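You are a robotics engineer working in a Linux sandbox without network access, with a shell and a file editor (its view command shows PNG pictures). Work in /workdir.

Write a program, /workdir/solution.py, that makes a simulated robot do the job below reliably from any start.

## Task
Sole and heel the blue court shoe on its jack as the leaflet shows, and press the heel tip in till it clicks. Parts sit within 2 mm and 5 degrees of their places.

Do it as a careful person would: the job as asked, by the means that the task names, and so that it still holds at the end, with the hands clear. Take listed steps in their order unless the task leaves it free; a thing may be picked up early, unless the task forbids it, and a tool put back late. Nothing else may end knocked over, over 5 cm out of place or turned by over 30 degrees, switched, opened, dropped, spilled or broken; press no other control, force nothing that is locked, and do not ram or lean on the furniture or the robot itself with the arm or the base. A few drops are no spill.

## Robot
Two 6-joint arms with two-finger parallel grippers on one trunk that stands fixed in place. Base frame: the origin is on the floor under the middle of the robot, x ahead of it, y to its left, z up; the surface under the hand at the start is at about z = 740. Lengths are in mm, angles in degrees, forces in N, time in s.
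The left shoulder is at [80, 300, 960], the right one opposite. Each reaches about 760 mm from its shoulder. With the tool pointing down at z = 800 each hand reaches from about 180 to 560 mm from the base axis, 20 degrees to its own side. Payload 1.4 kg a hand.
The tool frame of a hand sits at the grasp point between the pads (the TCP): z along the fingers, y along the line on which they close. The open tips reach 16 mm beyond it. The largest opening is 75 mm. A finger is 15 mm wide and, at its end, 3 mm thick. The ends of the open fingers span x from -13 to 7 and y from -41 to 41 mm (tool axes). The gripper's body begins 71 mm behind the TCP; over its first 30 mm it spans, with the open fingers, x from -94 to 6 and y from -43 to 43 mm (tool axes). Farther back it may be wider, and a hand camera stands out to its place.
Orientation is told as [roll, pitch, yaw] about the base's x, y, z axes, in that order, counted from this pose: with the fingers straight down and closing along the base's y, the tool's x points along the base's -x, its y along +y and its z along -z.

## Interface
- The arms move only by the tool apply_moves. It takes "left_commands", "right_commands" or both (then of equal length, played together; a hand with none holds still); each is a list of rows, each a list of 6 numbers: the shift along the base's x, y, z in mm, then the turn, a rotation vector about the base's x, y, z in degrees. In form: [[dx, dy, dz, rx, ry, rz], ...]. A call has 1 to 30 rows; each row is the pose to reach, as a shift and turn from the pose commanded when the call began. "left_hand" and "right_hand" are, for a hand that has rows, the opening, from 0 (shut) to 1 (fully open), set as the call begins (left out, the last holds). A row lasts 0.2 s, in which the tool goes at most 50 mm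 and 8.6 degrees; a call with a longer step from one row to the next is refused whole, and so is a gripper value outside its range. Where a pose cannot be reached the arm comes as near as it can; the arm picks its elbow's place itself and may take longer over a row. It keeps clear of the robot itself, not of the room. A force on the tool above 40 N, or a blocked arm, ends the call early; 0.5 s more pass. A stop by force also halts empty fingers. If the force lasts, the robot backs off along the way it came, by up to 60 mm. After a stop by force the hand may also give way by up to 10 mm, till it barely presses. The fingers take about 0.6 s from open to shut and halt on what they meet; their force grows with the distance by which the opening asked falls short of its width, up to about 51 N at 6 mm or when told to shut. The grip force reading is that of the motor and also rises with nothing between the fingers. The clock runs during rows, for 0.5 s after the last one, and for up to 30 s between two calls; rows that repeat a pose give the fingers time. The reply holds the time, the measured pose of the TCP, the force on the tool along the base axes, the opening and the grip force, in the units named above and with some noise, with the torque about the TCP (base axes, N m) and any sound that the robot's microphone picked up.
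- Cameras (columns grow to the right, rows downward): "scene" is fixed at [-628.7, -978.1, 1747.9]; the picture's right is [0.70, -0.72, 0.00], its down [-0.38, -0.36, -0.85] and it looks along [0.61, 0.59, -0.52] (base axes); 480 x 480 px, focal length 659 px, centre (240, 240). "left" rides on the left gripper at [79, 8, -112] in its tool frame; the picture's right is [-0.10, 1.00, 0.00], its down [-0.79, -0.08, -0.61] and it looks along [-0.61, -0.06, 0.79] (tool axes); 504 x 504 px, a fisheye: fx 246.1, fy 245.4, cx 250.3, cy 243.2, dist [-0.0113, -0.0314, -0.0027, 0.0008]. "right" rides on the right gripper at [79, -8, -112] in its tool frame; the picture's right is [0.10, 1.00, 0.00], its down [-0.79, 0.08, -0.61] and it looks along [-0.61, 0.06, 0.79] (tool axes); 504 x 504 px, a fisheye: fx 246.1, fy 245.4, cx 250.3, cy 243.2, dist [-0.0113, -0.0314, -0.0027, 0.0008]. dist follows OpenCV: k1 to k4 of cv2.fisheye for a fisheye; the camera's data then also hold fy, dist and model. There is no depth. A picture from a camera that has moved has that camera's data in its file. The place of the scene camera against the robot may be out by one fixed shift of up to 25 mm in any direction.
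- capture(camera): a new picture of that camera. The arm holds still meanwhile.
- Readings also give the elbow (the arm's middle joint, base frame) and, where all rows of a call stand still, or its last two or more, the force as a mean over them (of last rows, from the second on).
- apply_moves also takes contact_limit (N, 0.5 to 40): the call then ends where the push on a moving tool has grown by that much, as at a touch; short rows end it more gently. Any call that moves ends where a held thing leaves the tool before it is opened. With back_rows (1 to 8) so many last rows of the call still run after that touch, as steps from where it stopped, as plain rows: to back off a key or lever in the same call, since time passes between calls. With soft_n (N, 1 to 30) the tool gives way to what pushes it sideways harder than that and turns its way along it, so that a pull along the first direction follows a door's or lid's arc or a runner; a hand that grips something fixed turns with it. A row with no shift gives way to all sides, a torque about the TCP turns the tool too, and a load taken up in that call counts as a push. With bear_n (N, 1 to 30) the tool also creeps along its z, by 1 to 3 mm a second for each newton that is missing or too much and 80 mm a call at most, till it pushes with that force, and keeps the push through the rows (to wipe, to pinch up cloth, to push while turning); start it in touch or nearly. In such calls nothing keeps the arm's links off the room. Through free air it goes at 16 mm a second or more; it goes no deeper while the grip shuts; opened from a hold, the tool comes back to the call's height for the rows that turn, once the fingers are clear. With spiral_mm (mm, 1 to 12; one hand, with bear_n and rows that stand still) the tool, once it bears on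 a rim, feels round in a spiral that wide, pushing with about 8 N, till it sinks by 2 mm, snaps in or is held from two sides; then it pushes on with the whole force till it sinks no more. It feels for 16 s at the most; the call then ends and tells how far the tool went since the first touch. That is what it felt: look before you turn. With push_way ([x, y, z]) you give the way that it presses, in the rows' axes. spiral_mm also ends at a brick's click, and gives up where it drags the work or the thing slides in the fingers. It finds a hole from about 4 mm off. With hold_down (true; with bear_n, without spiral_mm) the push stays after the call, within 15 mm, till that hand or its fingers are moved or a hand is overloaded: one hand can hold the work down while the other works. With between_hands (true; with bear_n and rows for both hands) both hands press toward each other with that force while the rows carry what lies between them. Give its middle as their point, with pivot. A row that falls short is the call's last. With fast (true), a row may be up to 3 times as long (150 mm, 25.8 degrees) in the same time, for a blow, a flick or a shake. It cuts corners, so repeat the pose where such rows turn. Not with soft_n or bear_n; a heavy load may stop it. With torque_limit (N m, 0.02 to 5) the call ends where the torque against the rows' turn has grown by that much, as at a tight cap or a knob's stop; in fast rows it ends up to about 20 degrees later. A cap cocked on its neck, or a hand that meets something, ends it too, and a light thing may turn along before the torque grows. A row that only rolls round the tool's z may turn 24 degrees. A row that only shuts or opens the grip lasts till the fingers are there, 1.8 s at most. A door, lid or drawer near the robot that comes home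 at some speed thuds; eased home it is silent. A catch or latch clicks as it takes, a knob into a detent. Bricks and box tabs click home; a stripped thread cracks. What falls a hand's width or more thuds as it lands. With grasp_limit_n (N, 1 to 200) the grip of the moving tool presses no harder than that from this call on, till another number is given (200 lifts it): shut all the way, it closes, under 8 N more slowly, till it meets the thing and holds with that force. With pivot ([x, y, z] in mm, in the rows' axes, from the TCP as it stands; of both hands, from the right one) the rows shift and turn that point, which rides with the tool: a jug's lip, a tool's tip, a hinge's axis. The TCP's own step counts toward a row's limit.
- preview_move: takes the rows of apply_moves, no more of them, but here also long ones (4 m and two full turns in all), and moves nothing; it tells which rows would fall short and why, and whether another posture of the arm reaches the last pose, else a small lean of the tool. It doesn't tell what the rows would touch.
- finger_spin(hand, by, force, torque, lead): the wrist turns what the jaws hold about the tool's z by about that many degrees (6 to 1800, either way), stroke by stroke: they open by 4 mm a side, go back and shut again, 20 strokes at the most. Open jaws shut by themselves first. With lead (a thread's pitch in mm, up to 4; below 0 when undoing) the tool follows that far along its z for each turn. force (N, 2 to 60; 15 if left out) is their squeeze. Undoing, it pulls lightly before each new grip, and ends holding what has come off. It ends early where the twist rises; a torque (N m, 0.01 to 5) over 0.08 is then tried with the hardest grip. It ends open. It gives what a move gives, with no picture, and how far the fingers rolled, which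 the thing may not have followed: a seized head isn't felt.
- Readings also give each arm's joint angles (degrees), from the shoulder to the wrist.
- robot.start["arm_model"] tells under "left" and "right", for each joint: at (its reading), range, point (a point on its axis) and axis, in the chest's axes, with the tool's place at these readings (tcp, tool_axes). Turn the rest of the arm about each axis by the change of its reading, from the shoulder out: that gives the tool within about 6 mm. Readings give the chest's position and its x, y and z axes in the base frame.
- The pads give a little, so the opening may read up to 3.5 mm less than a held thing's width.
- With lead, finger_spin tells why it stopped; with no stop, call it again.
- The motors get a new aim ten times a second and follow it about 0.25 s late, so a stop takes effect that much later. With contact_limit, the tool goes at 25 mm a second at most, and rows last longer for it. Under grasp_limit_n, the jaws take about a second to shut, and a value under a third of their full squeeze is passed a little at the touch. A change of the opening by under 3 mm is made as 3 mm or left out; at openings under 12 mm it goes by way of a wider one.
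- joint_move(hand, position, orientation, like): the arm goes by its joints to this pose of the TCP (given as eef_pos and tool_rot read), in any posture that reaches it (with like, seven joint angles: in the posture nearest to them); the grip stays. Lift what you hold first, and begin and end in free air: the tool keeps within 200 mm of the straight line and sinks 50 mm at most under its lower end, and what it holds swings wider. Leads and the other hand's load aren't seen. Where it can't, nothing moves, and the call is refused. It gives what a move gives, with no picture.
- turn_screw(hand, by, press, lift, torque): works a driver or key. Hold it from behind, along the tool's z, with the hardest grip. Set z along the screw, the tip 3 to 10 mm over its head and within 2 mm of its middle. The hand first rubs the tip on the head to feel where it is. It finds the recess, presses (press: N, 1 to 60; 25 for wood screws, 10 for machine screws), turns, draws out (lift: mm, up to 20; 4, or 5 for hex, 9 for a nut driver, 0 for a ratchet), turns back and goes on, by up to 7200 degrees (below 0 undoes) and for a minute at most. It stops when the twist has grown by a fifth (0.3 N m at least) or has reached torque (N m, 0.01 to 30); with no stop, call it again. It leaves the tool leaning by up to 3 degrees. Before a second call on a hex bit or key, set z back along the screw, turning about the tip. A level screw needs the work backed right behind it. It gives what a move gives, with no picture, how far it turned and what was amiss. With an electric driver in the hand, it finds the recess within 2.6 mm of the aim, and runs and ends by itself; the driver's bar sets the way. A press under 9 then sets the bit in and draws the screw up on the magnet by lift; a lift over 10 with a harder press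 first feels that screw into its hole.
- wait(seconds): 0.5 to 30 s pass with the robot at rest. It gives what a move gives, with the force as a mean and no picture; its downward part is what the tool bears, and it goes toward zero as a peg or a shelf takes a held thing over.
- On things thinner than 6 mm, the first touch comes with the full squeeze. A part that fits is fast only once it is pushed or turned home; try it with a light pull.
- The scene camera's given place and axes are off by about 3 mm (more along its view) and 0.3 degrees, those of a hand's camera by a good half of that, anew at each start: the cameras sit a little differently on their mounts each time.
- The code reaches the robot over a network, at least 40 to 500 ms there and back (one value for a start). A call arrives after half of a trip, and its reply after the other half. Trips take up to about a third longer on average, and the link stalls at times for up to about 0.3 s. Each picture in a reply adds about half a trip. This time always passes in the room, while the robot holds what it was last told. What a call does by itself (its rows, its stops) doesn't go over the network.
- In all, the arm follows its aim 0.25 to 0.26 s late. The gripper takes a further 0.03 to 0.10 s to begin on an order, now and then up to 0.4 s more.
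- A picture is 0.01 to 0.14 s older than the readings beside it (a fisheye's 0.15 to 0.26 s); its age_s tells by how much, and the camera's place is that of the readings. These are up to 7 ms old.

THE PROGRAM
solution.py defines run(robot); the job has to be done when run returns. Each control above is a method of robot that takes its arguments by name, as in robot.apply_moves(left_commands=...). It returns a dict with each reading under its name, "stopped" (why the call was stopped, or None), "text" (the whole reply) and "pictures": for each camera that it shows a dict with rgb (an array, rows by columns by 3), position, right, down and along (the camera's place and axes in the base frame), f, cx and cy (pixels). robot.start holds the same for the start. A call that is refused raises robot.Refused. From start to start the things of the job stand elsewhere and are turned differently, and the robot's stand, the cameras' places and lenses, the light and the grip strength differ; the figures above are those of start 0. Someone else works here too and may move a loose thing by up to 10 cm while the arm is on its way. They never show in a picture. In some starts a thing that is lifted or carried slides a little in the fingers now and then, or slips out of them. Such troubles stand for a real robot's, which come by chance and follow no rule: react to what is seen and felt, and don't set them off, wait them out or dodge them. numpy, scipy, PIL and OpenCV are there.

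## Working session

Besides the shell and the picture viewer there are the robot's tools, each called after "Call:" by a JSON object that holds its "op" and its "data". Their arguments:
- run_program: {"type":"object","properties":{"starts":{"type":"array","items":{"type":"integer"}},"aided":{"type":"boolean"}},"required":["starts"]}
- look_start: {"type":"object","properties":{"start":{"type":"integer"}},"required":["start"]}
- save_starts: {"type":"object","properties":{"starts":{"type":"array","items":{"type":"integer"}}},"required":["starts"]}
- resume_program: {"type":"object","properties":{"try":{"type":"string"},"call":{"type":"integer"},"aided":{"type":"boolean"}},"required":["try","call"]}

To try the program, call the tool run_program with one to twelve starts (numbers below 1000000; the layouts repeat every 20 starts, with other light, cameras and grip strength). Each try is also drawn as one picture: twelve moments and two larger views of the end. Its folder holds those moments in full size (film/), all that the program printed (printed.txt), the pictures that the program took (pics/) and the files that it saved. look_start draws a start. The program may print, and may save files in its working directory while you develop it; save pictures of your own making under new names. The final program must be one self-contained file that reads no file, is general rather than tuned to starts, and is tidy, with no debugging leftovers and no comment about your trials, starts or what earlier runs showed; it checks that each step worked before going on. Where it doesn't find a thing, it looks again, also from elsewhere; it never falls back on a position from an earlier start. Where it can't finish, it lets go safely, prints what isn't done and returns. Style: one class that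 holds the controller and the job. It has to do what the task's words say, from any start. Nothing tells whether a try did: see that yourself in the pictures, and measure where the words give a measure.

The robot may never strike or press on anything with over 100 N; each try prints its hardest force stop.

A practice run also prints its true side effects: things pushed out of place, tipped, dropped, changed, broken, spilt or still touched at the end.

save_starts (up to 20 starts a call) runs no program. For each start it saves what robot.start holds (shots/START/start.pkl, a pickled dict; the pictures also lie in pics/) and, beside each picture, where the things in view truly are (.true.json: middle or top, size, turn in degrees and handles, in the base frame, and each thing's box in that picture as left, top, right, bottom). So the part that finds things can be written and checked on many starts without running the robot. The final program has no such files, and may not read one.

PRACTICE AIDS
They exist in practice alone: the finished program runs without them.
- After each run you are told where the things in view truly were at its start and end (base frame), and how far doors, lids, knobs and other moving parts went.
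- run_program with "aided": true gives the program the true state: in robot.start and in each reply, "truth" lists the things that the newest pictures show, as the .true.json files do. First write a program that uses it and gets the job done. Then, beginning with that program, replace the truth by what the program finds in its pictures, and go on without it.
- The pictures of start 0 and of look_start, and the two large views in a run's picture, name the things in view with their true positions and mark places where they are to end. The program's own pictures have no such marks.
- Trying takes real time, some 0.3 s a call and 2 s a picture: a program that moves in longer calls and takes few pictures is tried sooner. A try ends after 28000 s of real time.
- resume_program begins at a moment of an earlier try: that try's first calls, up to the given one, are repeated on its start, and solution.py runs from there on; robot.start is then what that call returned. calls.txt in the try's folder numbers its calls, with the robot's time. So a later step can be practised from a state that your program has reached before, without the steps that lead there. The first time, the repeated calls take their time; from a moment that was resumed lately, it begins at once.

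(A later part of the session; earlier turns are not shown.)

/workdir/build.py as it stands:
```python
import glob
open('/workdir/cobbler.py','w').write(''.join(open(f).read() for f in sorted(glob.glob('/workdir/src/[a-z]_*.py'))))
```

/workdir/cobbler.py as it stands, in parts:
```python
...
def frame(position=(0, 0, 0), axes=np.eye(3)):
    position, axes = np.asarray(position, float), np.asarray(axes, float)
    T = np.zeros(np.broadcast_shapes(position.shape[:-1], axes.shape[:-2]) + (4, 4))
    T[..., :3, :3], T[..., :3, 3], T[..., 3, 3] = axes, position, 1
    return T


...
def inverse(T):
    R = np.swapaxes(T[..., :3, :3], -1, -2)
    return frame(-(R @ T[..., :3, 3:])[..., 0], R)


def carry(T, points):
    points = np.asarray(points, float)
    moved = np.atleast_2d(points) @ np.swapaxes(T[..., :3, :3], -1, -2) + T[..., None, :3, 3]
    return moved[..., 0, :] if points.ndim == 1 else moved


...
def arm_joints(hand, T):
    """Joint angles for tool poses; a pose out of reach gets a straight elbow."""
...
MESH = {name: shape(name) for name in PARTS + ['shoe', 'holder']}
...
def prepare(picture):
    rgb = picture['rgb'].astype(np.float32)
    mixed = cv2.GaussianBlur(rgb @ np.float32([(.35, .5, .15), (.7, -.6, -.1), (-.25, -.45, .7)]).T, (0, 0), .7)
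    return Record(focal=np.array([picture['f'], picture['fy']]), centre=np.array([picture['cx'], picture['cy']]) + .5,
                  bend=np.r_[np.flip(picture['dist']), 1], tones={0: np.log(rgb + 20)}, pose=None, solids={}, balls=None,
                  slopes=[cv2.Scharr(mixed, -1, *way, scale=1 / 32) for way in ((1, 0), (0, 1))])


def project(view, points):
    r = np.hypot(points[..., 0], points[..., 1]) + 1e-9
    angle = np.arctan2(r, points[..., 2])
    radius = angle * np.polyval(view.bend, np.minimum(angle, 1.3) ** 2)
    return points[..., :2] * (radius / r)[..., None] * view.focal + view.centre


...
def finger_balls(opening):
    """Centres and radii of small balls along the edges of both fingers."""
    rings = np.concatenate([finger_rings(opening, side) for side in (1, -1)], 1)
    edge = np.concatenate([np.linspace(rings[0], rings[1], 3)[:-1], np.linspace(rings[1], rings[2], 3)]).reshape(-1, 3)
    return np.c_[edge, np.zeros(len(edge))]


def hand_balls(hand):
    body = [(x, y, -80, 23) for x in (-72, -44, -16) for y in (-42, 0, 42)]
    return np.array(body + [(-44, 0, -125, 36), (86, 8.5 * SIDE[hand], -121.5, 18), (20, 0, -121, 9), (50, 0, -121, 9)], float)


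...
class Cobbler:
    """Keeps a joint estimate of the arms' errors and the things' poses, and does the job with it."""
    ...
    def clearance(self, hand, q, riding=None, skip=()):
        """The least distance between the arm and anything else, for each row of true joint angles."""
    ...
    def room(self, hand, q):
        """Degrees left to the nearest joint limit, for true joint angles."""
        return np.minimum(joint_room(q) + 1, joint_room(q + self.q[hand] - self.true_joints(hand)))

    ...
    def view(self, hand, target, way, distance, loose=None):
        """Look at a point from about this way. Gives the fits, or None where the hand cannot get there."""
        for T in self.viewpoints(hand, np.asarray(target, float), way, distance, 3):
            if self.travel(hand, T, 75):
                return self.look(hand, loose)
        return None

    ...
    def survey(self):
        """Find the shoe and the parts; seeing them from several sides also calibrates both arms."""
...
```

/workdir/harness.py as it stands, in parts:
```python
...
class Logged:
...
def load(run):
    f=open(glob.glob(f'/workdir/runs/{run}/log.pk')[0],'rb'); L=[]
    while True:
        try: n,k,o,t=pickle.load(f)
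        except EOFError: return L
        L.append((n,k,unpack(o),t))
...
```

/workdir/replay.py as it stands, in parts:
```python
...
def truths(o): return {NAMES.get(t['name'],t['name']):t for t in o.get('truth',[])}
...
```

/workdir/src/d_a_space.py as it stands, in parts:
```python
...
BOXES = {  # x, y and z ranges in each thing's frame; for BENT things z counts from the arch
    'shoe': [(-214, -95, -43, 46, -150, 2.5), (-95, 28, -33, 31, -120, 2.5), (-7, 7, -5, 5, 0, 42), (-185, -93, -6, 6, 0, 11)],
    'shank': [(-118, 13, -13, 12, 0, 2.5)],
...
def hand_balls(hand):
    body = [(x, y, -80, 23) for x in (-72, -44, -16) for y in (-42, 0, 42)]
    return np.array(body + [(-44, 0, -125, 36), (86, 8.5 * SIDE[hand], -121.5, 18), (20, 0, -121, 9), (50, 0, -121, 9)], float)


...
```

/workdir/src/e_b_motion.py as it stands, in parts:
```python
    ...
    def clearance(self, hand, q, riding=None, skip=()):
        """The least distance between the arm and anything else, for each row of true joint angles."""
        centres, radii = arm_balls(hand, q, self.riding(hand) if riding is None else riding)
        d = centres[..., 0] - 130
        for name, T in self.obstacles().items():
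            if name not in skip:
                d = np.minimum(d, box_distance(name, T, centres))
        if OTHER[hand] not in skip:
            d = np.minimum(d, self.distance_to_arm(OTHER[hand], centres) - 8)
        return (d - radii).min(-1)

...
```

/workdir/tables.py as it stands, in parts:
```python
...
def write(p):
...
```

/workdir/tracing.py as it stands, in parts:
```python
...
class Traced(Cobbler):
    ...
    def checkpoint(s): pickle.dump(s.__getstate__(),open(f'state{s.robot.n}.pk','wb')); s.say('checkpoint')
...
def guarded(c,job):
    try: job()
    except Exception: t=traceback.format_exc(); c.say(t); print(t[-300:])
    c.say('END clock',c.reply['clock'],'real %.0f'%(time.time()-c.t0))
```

```bash
cd /workdir
cat > /tmp/g.py <<'E'
import sys; sys.path.insert(0,'/workdir')
from tracing import *
def restore(run,n=None):
    fs=sorted(glob.glob(f'/workdir/runs/{run}/state*.pk'),key=lambda p:int(p.split('state')[-1][:-3]))
    p=fs[-1] if n is None else f'/workdir/runs/{run}/state{n}.pk'
    c=Cobbler.__new__(Cobbler); c.__dict__.update(pickle.load(open(p,'rb'))); return c
if __name__=='__main__':
  for run in ('012_start0','012_start12','012_start4'):
    c=restore(run); name=c.cur; print(run,name,c.pose('shoe')[:3,3])
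    for hand in SIDE:
        print(hand,'zero',c.state[c.slots[hand][:6]]/DEG)
        g=HOLDS[name]
        for lab,pose,lift,skip in (('pick',c.pose(name),45,()),('place',c.pose('shoe'),GUIDES[name][1][0]+25,('shoe',*c.done))):
            q=arm_joints(hand,frame(np.outer([0,lift],Z))[:,None]@pose@g.poses)[:,:22]
            print(' ',lab,'room0',c.room(hand,q)[0].round().astype(int)); print('       room1',c.room(hand,q)[1].round().astype(int))
            print('       body ',c.clearance(hand,q[0],hand_balls(hand),(OTHER[hand],)).round().astype(int))
            print('       fing ',c.clearance(hand,q[0],finger_balls(g.widths[0]+10),(OTHER[hand],name,*skip)).round().astype(int))
            print('       q',q[0,12]/DEG,q[0,18]/DEG)
E
python3 /tmp/g.py
```

```text
012_start0 cork [507.5  -27.88 844.19]
left zero [ 0.9   0.68 -0.91  3.5   0.6   0.91]
  pick room0 [-20 -17 -16 -16 -16 -16 -16 -16 -16 -16 -16 -11   9  18  26  32  37  36  34  33  31  27]
       room1 [-24 -21 -18 -16 -16 -16 -16 -16 -16 -16 -16 -16   0  12  21  28  34  36  34  33  31  27]
       body  [-58 -54 -59 -67 -60 -52 -43 -34 -25 -15  -5   4   4   4   4  -3 -12 -19 -26 -32 -37 -42]
       fing  [-49 -41 -40 -40 -43 -34 -30 -29 -19 -10   0   8   8   8   5  -3 -12 -19 -26 -32 -37 -42]
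       q [-56.5   71.33  38.64  61.8  -12.55 -56.51] [-65.44  56.06  75.91  26.17 -40.33 -58.25]
  place room0 [-36 -33 -30 -27 -24 -21 -19 -16   0   9  16  22  28  34  39  45  45  44  42  40  37  33]
       room1 [-40 -37 -34 -31 -28 -25 -22 -20 -16  -1   7  14  20  26  31  37  43  44  42  40  37  33]
       body  [-16  -3  10  24  38  46  52  60  52  36  21   7  -6 -18 -29 -39 -48 -56 -63 -69 -73 -76]
       fing  [ 69  68  69  70  74  78  81  76  52  36  21   7  -6 -18 -29 -39 -48 -56 -63 -69 -73 -76]
       q [-48.07  36.83  73.45  59.17 -10.76 -45.21] [-57.78  21.34 104.78  24.56 -35.85 -46.26]
right zero [ 1.38 -1.72  1.25 -3.03  1.    1.17]
  pick room0 [-16 -10  -3   4  11  18  25  31  38  45  51  49  43  38  33  29  24  20  15  12   9   6]
       room1 [-20 -15  -9  -2   5  11  17  24  30  36  42  48  47  42  37  32  27  22  18  13   9   6]
       body  [ -8   0   4   5   5   4   4   4   4   4   4   4  -3 -14 -23 -31 -37 -39 -38 -34 -25 -12]
       fing  [  5   8   8   8   8   8   8   8   8   8   8   8  -3 -14 -23 -31 -37 -39 -38 -34 -25 -12]
       q [ 28.13  26.71 122.54  17.4    6.82  26.42] [ 37.4   19.69 150.58 -29.02  24.88  27.61]
  place room0 [-43 -40 -37 -34 -27 -15  -7   0   6  12  18  23  28  34  39  44  49  49  48  43  39  34]
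       room1 [-46 -43 -40 -38 -35 -29 -17  -9  -2   4  10  15  21  26  31  36  41  47  48  43  39  34]
       body  [  9  22  34  34  39  47  55  51  35  20   5  -9 -22 -34 -45 -55 -64 -72 -78 -83 -87 -89]
       fing  [ 95  95  93  92  91  82  66  51  35  20   5  -9 -22 -34 -45 -55 -64 -72 -78 -83 -87 -89]
       q [42.5  27.1  88.65 53.41 10.47 43.37] [ 53.1   12.6  116.53  21.02  35.42  45.23]
012_start12 cork [464.84  12.82 844.19]
left zero [-0.37 -0.07  0.03 -0.1   1.49 -1.44]
  pick room0 [-22 -19 -16 -16 -16 -16  -2  13  21  28  34  39  43  42  40  38  36  35  33  31  30  26]
       room1 [-26 -23 -20 -17 -16 -16 -16   5  14  20  26  31  36  41  40  38  36  35  33  31  30  26]
       body  [-48 -44 -37 -29 -20 -11  -5  -5  -5  -5  -5  -5  -5 -12 -20 -28 -35 -42 -48 -53 -58 -62]
       fing  [-43 -39 -32 -24 -15  -6   0   0   0   0   0   0  -3 -12 -20 -28 -35 -42 -48 -53 -58 -62]
       q [-57.11  50.72  78.87  41.97 -12.44 -55.15] [-67.4   43.04 101.49  13.69 -40.4  -58.24]
  place room0 [-39 -36 -30 -18 -11  -4   2   8  14  20  25  30  35  39  44  47  45  43  41  39  36  31]
       room1 [-43 -40 -37 -32 -20 -12  -6   0   6  12  17  22  27  32  36  41  45  43  41  39  36  31]
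       body  [  19   23   24   32   39   47   38   24    9   -5  -19  -32  -44  -55  -66  -75  -83  -90  -95  -99 -102 -104]
       fing  [  94   95   94   79   65   52   38   24    9   -5  -19  -32  -44  -55  -66  -75  -83  -90  -95  -99 -102 -104]
       q [-48.22  22.57  95.21  51.37 -10.39 -43.51] [-59.54   8.54 121.33  20.76 -35.75 -46.17]
right zero [-0.04  0.04  0.21  2.12  2.12 -1.35]
  pick room0 [-1  3  9 16 22 28 34 40 46 51 50 46 41 37 33 29 25 22 19 16 13 11]
       room1 [-6 -2  4  9 15 21 26 32 37 43 48 49 44 40 36 32 28 24 21 18 15 12]
       body  [ -8  -3  -4  -5  -5  -5  -5  -5  -5  -5  -5  -9 -20 -30 -39 -46 -51 -55 -57 -57 -56 -53]
       fing  [  0   0   0   0   0   0   0   0   0   0   0  -9 -20 -30 -39 -46 -51 -55 -57 -57 -56 -53]
       q [ 40.16  26.34 122.97  19.24   9.75  40.22] [ 52.99  20.68 145.56 -16.72  34.86  44.27]
  place room0 [-35 -32 -29 -20 -11  -4   2   7  13  18  22  26  30  35  39  42  41  39  37  35  32  27]
       room1 [-39 -36 -33 -30 -24 -14  -7  -1   5  10  14  19  23  27  31  35  39  39  37  35  32  27]
       body  [ 16  26  26  32  39  47  41  28  15   1 -11 -23 -33 -43 -52 -60 -68 -74 -79 -83 -87 -90]
       fing  [ 97  95  93  82  68  54  41  28  15   1 -11 -23 -33 -43 -52 -60 -68 -74 -79 -83 -87 -90]
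       q [51.36 28.68 86.14 56.53 12.28 54.15] [ 63.15  17.97 108.31  32.35  40.58  58.88]
012_start4 shank [627.23  77.98 844.02]
left zero [ 0.48 -0.83  0.59 -2.55 -0.82  2.74]
  pick room0 [-34 -30 -26 -23 -19 -17 -17 -17 -17 -17 -17  12  27  38  48  57  64  64  58  52  48  41]
       room1 [-37 -34 -30 -27 -23 -19 -17 -17 -17 -17 -17   5  22  34  45  54  62  66  59  53  48  44]
       body  [-25 -13  -2  10  21  30  38  46  44  36  30  36  45  49  45  39  32  28  27  19   5  -9]
       fing  [13  9  4  7  6  6  5  5  6  8 10 10 10 10 10 10 10 10 10 10 10  8]
       q [ 0.38 61.45 57.79 45.74 -0.3  -1.02] [  0.15  41.79 108.04 -14.86  -0.93  -0.9 ]
  place room0 [-39 -35 -32 -28 -25 -21 -17 -17 -17 -17 -17 -17 -17 -17 -17   9  25  36  45  53  59  58]
       room1 [-44 -41 -37 -33 -30 -26 -23 -19 -17 -17 -17 -17 -17 -17 -17 -17   8  24  36  45  53  58]
       body  [-38 -39 -42 -36 -24 -14 -12  -9  -2   6  16  26  34  27  19   9  -3 -15 -21 -34 -48 -48]
       fing  [ 31  27  24  24  26  30  34  39  45  54  65  81  91  96 101  98  89  75  64  55  49  46]
       q [-22.45  75.26  13.76  77.11  -5.77 -22.21] [-26.51  46.45  75.74  16.1  -18.7  -19.8 ]
right zero [ 0.65  0.07 -0.13 -1.35  1.35 -0.93]
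  pick room0 [-26 -22 -19 -15 -15 -15 -15 -15 -15 -15 -15 -15 -15 -15 -15 -15 -15 -15 -15 -15 -15 -15]
       room1 [-29 -25 -21 -18 -15 -15 -15 -15 -15 -15 -15 -15 -15 -15 -15 -15 -15 -15 -15 -15 -15 -15]
       body  [-43 -44 -39 -33 -34 -37 -42 -50 -56 -52 -49 -57 -57 -52 -53 -44 -35 -26 -17  -8   0   2]
       fing  [-43 -44 -39 -33 -28 -23 -21 -19 -27 -35 -42 -39 -41 -33 -24 -15  -8  -4  -2  -1   0  -1]
       q [49.56 85.47 13.76 70.6  11.12 47.13] [54.85 87.77 13.76 47.63 34.6  43.6 ]
  place room0 [-36 -32 -28 -25 -21 -17 -15 -15 -15 -15 -15 -15 -15 -15 -15 -15 -15 -15 -15  -3  16  27]
       room1 [-40 -37 -33 -29 -26 -22 -19 -15 -15 -15 -15 -15 -15 -15 -15 -15 -15 -15 -15 -15   0  18]
       body  [ 32  30  26  21  16  10   4  -1  -4  -4  -2   1   4   3   6   3  -6 -14 -23 -34 -48 -48]
       fing  [76 77 74 70 65 58 50 46 47 48 50 52 56 62 70 73 81 90 88 81 69 61]
       q [35.05 76.98 13.76 76.82  8.46 33.67] [40.11 78.52 13.76 50.13 26.83 30.37]
```

```bash
cd /workdir; cat mont.py; cat > /tmp/o1.py <<'E'
import sys; sys.path.insert(0,'/workdir')
from tracing import *
def ests(run):
    f=open(f'/workdir/runs/{run}/est.pk','rb'); E={}
    while True:
        try: e=pickle.load(f); E[e[0]]=e
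        except EOFError: return E
def seg(im,view,P,col,k):
    P=np.array(P,float); P=np.concatenate([np.linspace(a,b,8) for a,b in zip(P,P[1:])]); u=project(view,carry(inverse(view.pose),P))
    cv2.polylines(im,[((u+.5)*k-.5).round().astype(np.int32)],False,col,1)
def box(im,view,T,b,col,k):
    x0,x1,y0,y1,z0,z1=b
    for z in (z0,z1): seg(im,view,carry(T,[(x0,y0,z),(x1,y0,z),(x1,y1,z),(x0,y1,z),(x0,y0,z)]),col,k)
    for x in (x0,x1):
        for y in (y0,y1): seg(im,view,carry(T,[(x,y,z0),(x,y,z1)]),col,k)
if __name__=='__main__':
    L=load('012_start17'); E=ests('012_start17'); ims=[]
    for n in (59,112,152,272):
        _,h,vp,P,*_=E[n]; p=L[n][2]['pictures'][h]; v=prepare(p); v.pose=vp; k=1.5
        im=cv2.resize((255*(p['rgb']/255.)**.6).astype(np.uint8),None,fx=k,fy=k,interpolation=cv2.INTER_CUBIC)
        box(im,v,P[OTHER[h]],(-94,6,-43,43,-101,-71),(255,0,0),k)
        ims.append(im[::-1,::-1][200:756])
    cv2.imwrite('v/a.png',np.vstack([np.hstack(ims[:2]),np.hstack(ims[2:])])[...,::-1])
E
python3 /tmp/o1.py
```

```text
import cv2,numpy as np
def mont(ims,out,cols,scale=1,labels=None):
    ims=[cv2.imread(f) if isinstance(f,str) else np.ascontiguousarray(f[...,::-1]) for f in ims]
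    ims=[cv2.resize(i,None,fx=scale,fy=scale,interpolation=cv2.INTER_CUBIC if scale>1 else cv2.INTER_AREA) for i in ims]
    w=max(i.shape[1] for i in ims);h=max(i.shape[0] for i in ims)
    rows=(len(ims)+cols-1)//cols
    M=np.zeros((h*rows,w*cols,3),np.uint8)
    for k,i in enumerate(ims):
        if labels is not None: cv2.putText(i,str(labels[k]),(3,16),0,.55,(0,255,255),2)
        M[(k//cols)*h:(k//cols)*h+i.shape[0],(k%cols)*w:(k%cols)*w+i.shape[1]]=i
    cv2.imwrite(out,M)
```

View /workdir/v/a.png

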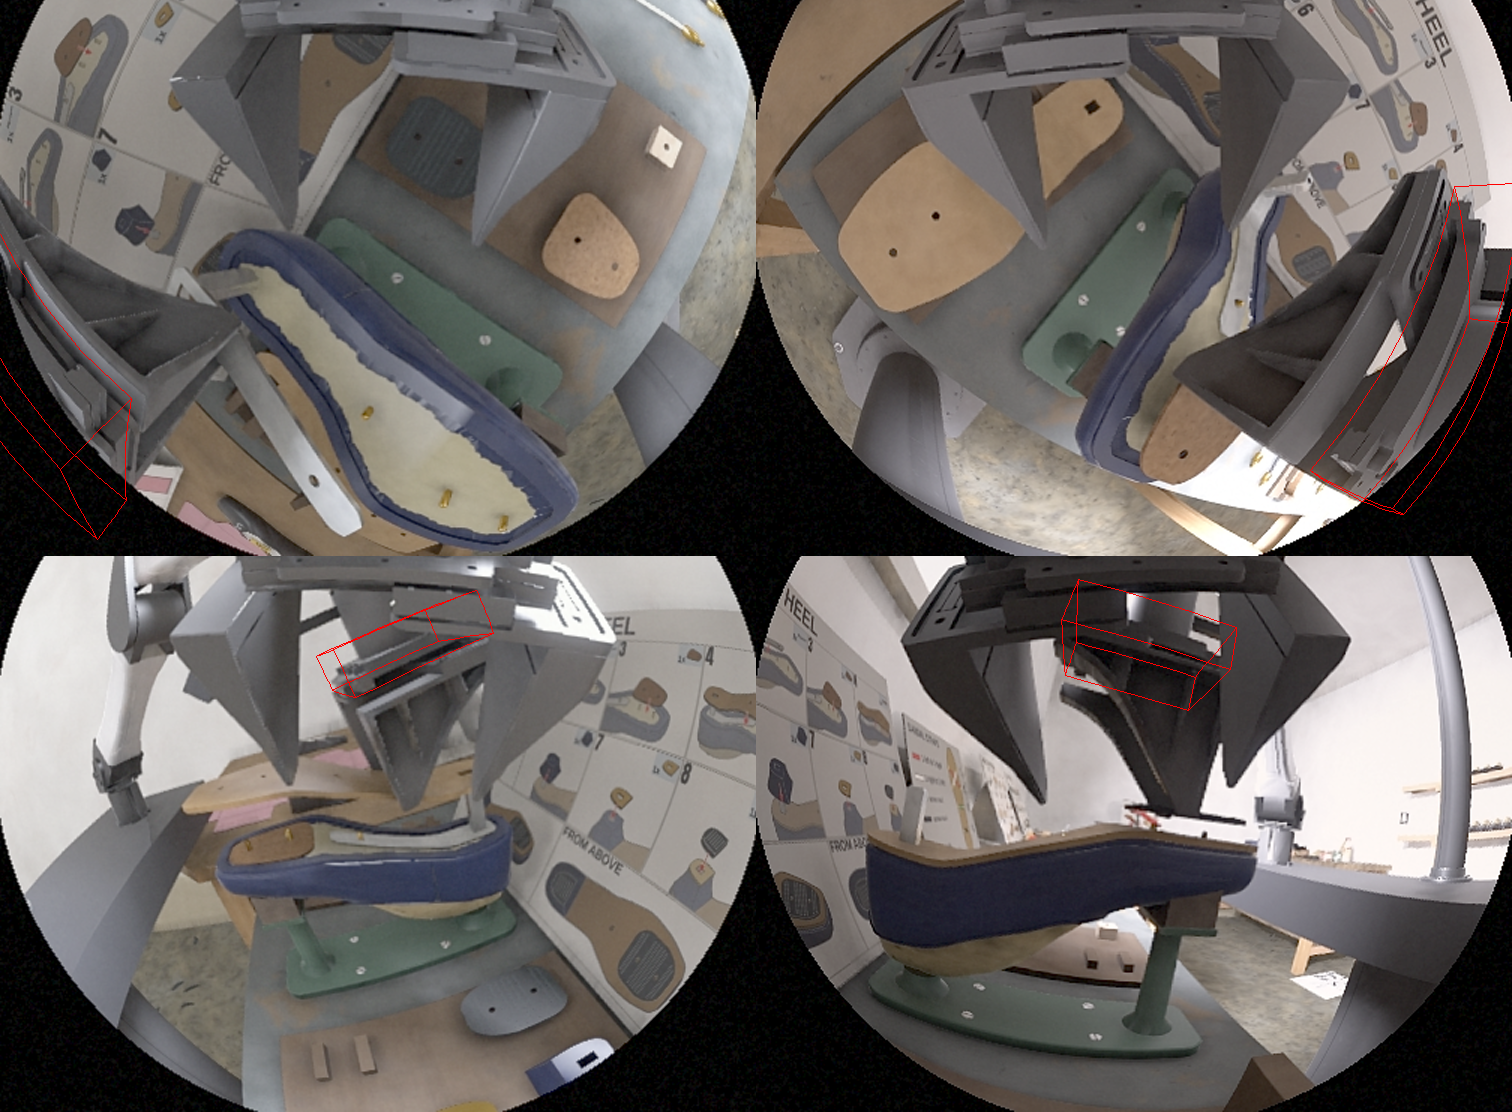

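```bash
cd /workdir; python3 - <<'E'
import re
p='src/d_a_space.py'; s=open(p).read()
s=s.replace("""    'shoe': [(-214, -95, -43, 46, -150, 2.5), (-95, 28, -33, 31, -120, 2.5), (-7, 7, -5, 5, 0, 42), (-185, -93, -6, 6, 0, 11)],""",
"""    'shoe': [(-214, -95, -43, 46, -45, 2.5), (-95, 28, -33, 31, -120, 2.5), (-205, -95, -26, 26, -150, 0),
             (-7, 7, -5, 5, 0, 42), (-185, -93, -6, 6, 0, 11)],""")
s=s.replace("""    body = [(x, y, -80, 23) for x in (-72, -44, -16) for y in (-42, 0, 42)]
    return np.array(body + [(-44, 0, -125, 36),""","""    body = [(x, y, -82, 17) for x in (-82, -44, -6) for y in (-31, 0, 31)]
    return np.array(body + [(-44, 0, -120, 38),""")
open(p,'w').write(s)
p='src/e_b_motion.py'; s=open(p).read()
s=s.replace("""        d = centres[..., 0] - 130
""","""        d = np.where(radii < 40, centres[..., 0] - 125, np.inf)
""")
open(p,'w').write(s)
E
python3 build.py
cat > solution.py <<'E'
import sys; sys.path.insert(0,'/workdir')
from tracing import *
def run(robot):
    c=Traced(Logged(robot)); T={}
    cap=c.robot.capture
    def capture(**k):
        o=cap(**k); T.update(truths(o)); return o
    c.robot.capture=capture; T.update(truths(robot.start))
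    def job():
        c.survey(); c.checkpoint()
        for name in ('tip','heel'):
            p=np.array(T[name]['middle'])+c.pose('plate' if 'plate' in c.poses else 'cork')[:3,3]*0
            k='cork'; p=p+(carry(c.pose(k),MESH[k].middle)-T[k]['middle'])*[1,1,0]
            if name=='heel' and p[2]>762: continue
            c.robot.tag=name
            for way in ((.1,0,-1),(.9,0,-1),(0,-.9,-1),(0,.9,-1),(-.7,0,-1))[:5 if name=='tip' else 3]:
                c.view('right',p,way,125)
    guarded(c,job)
E
python3 -c "
from replay import *
L=load('012_start4'); print(truths(L[2][2]))" | cut -c1-700
```

```text
{'shank': {'name': 'steel shank', 'centre': [542.0, 294.0, 779.0], 'size': [131.0, 25.0, 39.0], 'yaw': -179.0, 'tilt': 0, 'foot_top_z': [760.0, 799.0]}, 'sole': {'name': 'leather sole', 'centre': [504.0, 215.0, 782.0], 'size': [237.0, 84.0, 44.0], 'yaw': -179.0, 'tilt': 0, 'foot_top_z': [760.0, 804.0]}, 'cork': {'name': 'cork filler', 'centre': [454.0, -49.0, 759.0], 'size': [69.0, 58.0, 2.0], 'yaw': -179.0, 'tilt': 0, 'foot_top_z': [758.0, 760.0]}, 'tread': {'name': 'rubber tread', 'centre': [584.0, -47.0, 760.0], 'size': [73.0, 59.0, 4.0], 'yaw': -179.0, 'tilt': 0, 'foot_top_z': [758.0, 761.0]}, 'heel': {'name': 'block heel', 'centre': [399.0, -215.0, 756.0], 'size': [56.0, 56.0, 32.0], 'y
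```

```bash
cd /workdir; sed -i "s/T\[name\]\['middle'\])+c.pose('plate' if 'plate' in c.poses else 'cork')\[:3,3\]\*0/T[name]['centre'])/; s/T\[k\]\['middle'\]/T[k]['centre']/" solution.py; cat solution.py | sed -n 9,20p
```

```text
    def job():
        c.survey(); c.checkpoint()
        for name in ('tip','heel'):
            p=np.array(T[name]['centre'])
            k='cork'; p=p+(carry(c.pose(k),MESH[k].middle)-T[k]['centre'])*[1,1,0]
            if name=='heel' and p[2]>762: continue
            c.robot.tag=name
            for way in ((.1,0,-1),(.9,0,-1),(0,-.9,-1),(0,.9,-1),(-.7,0,-1))[:5 if name=='tip' else 3]:
                c.view('right',p,way,125)
    guarded(c,job)
```

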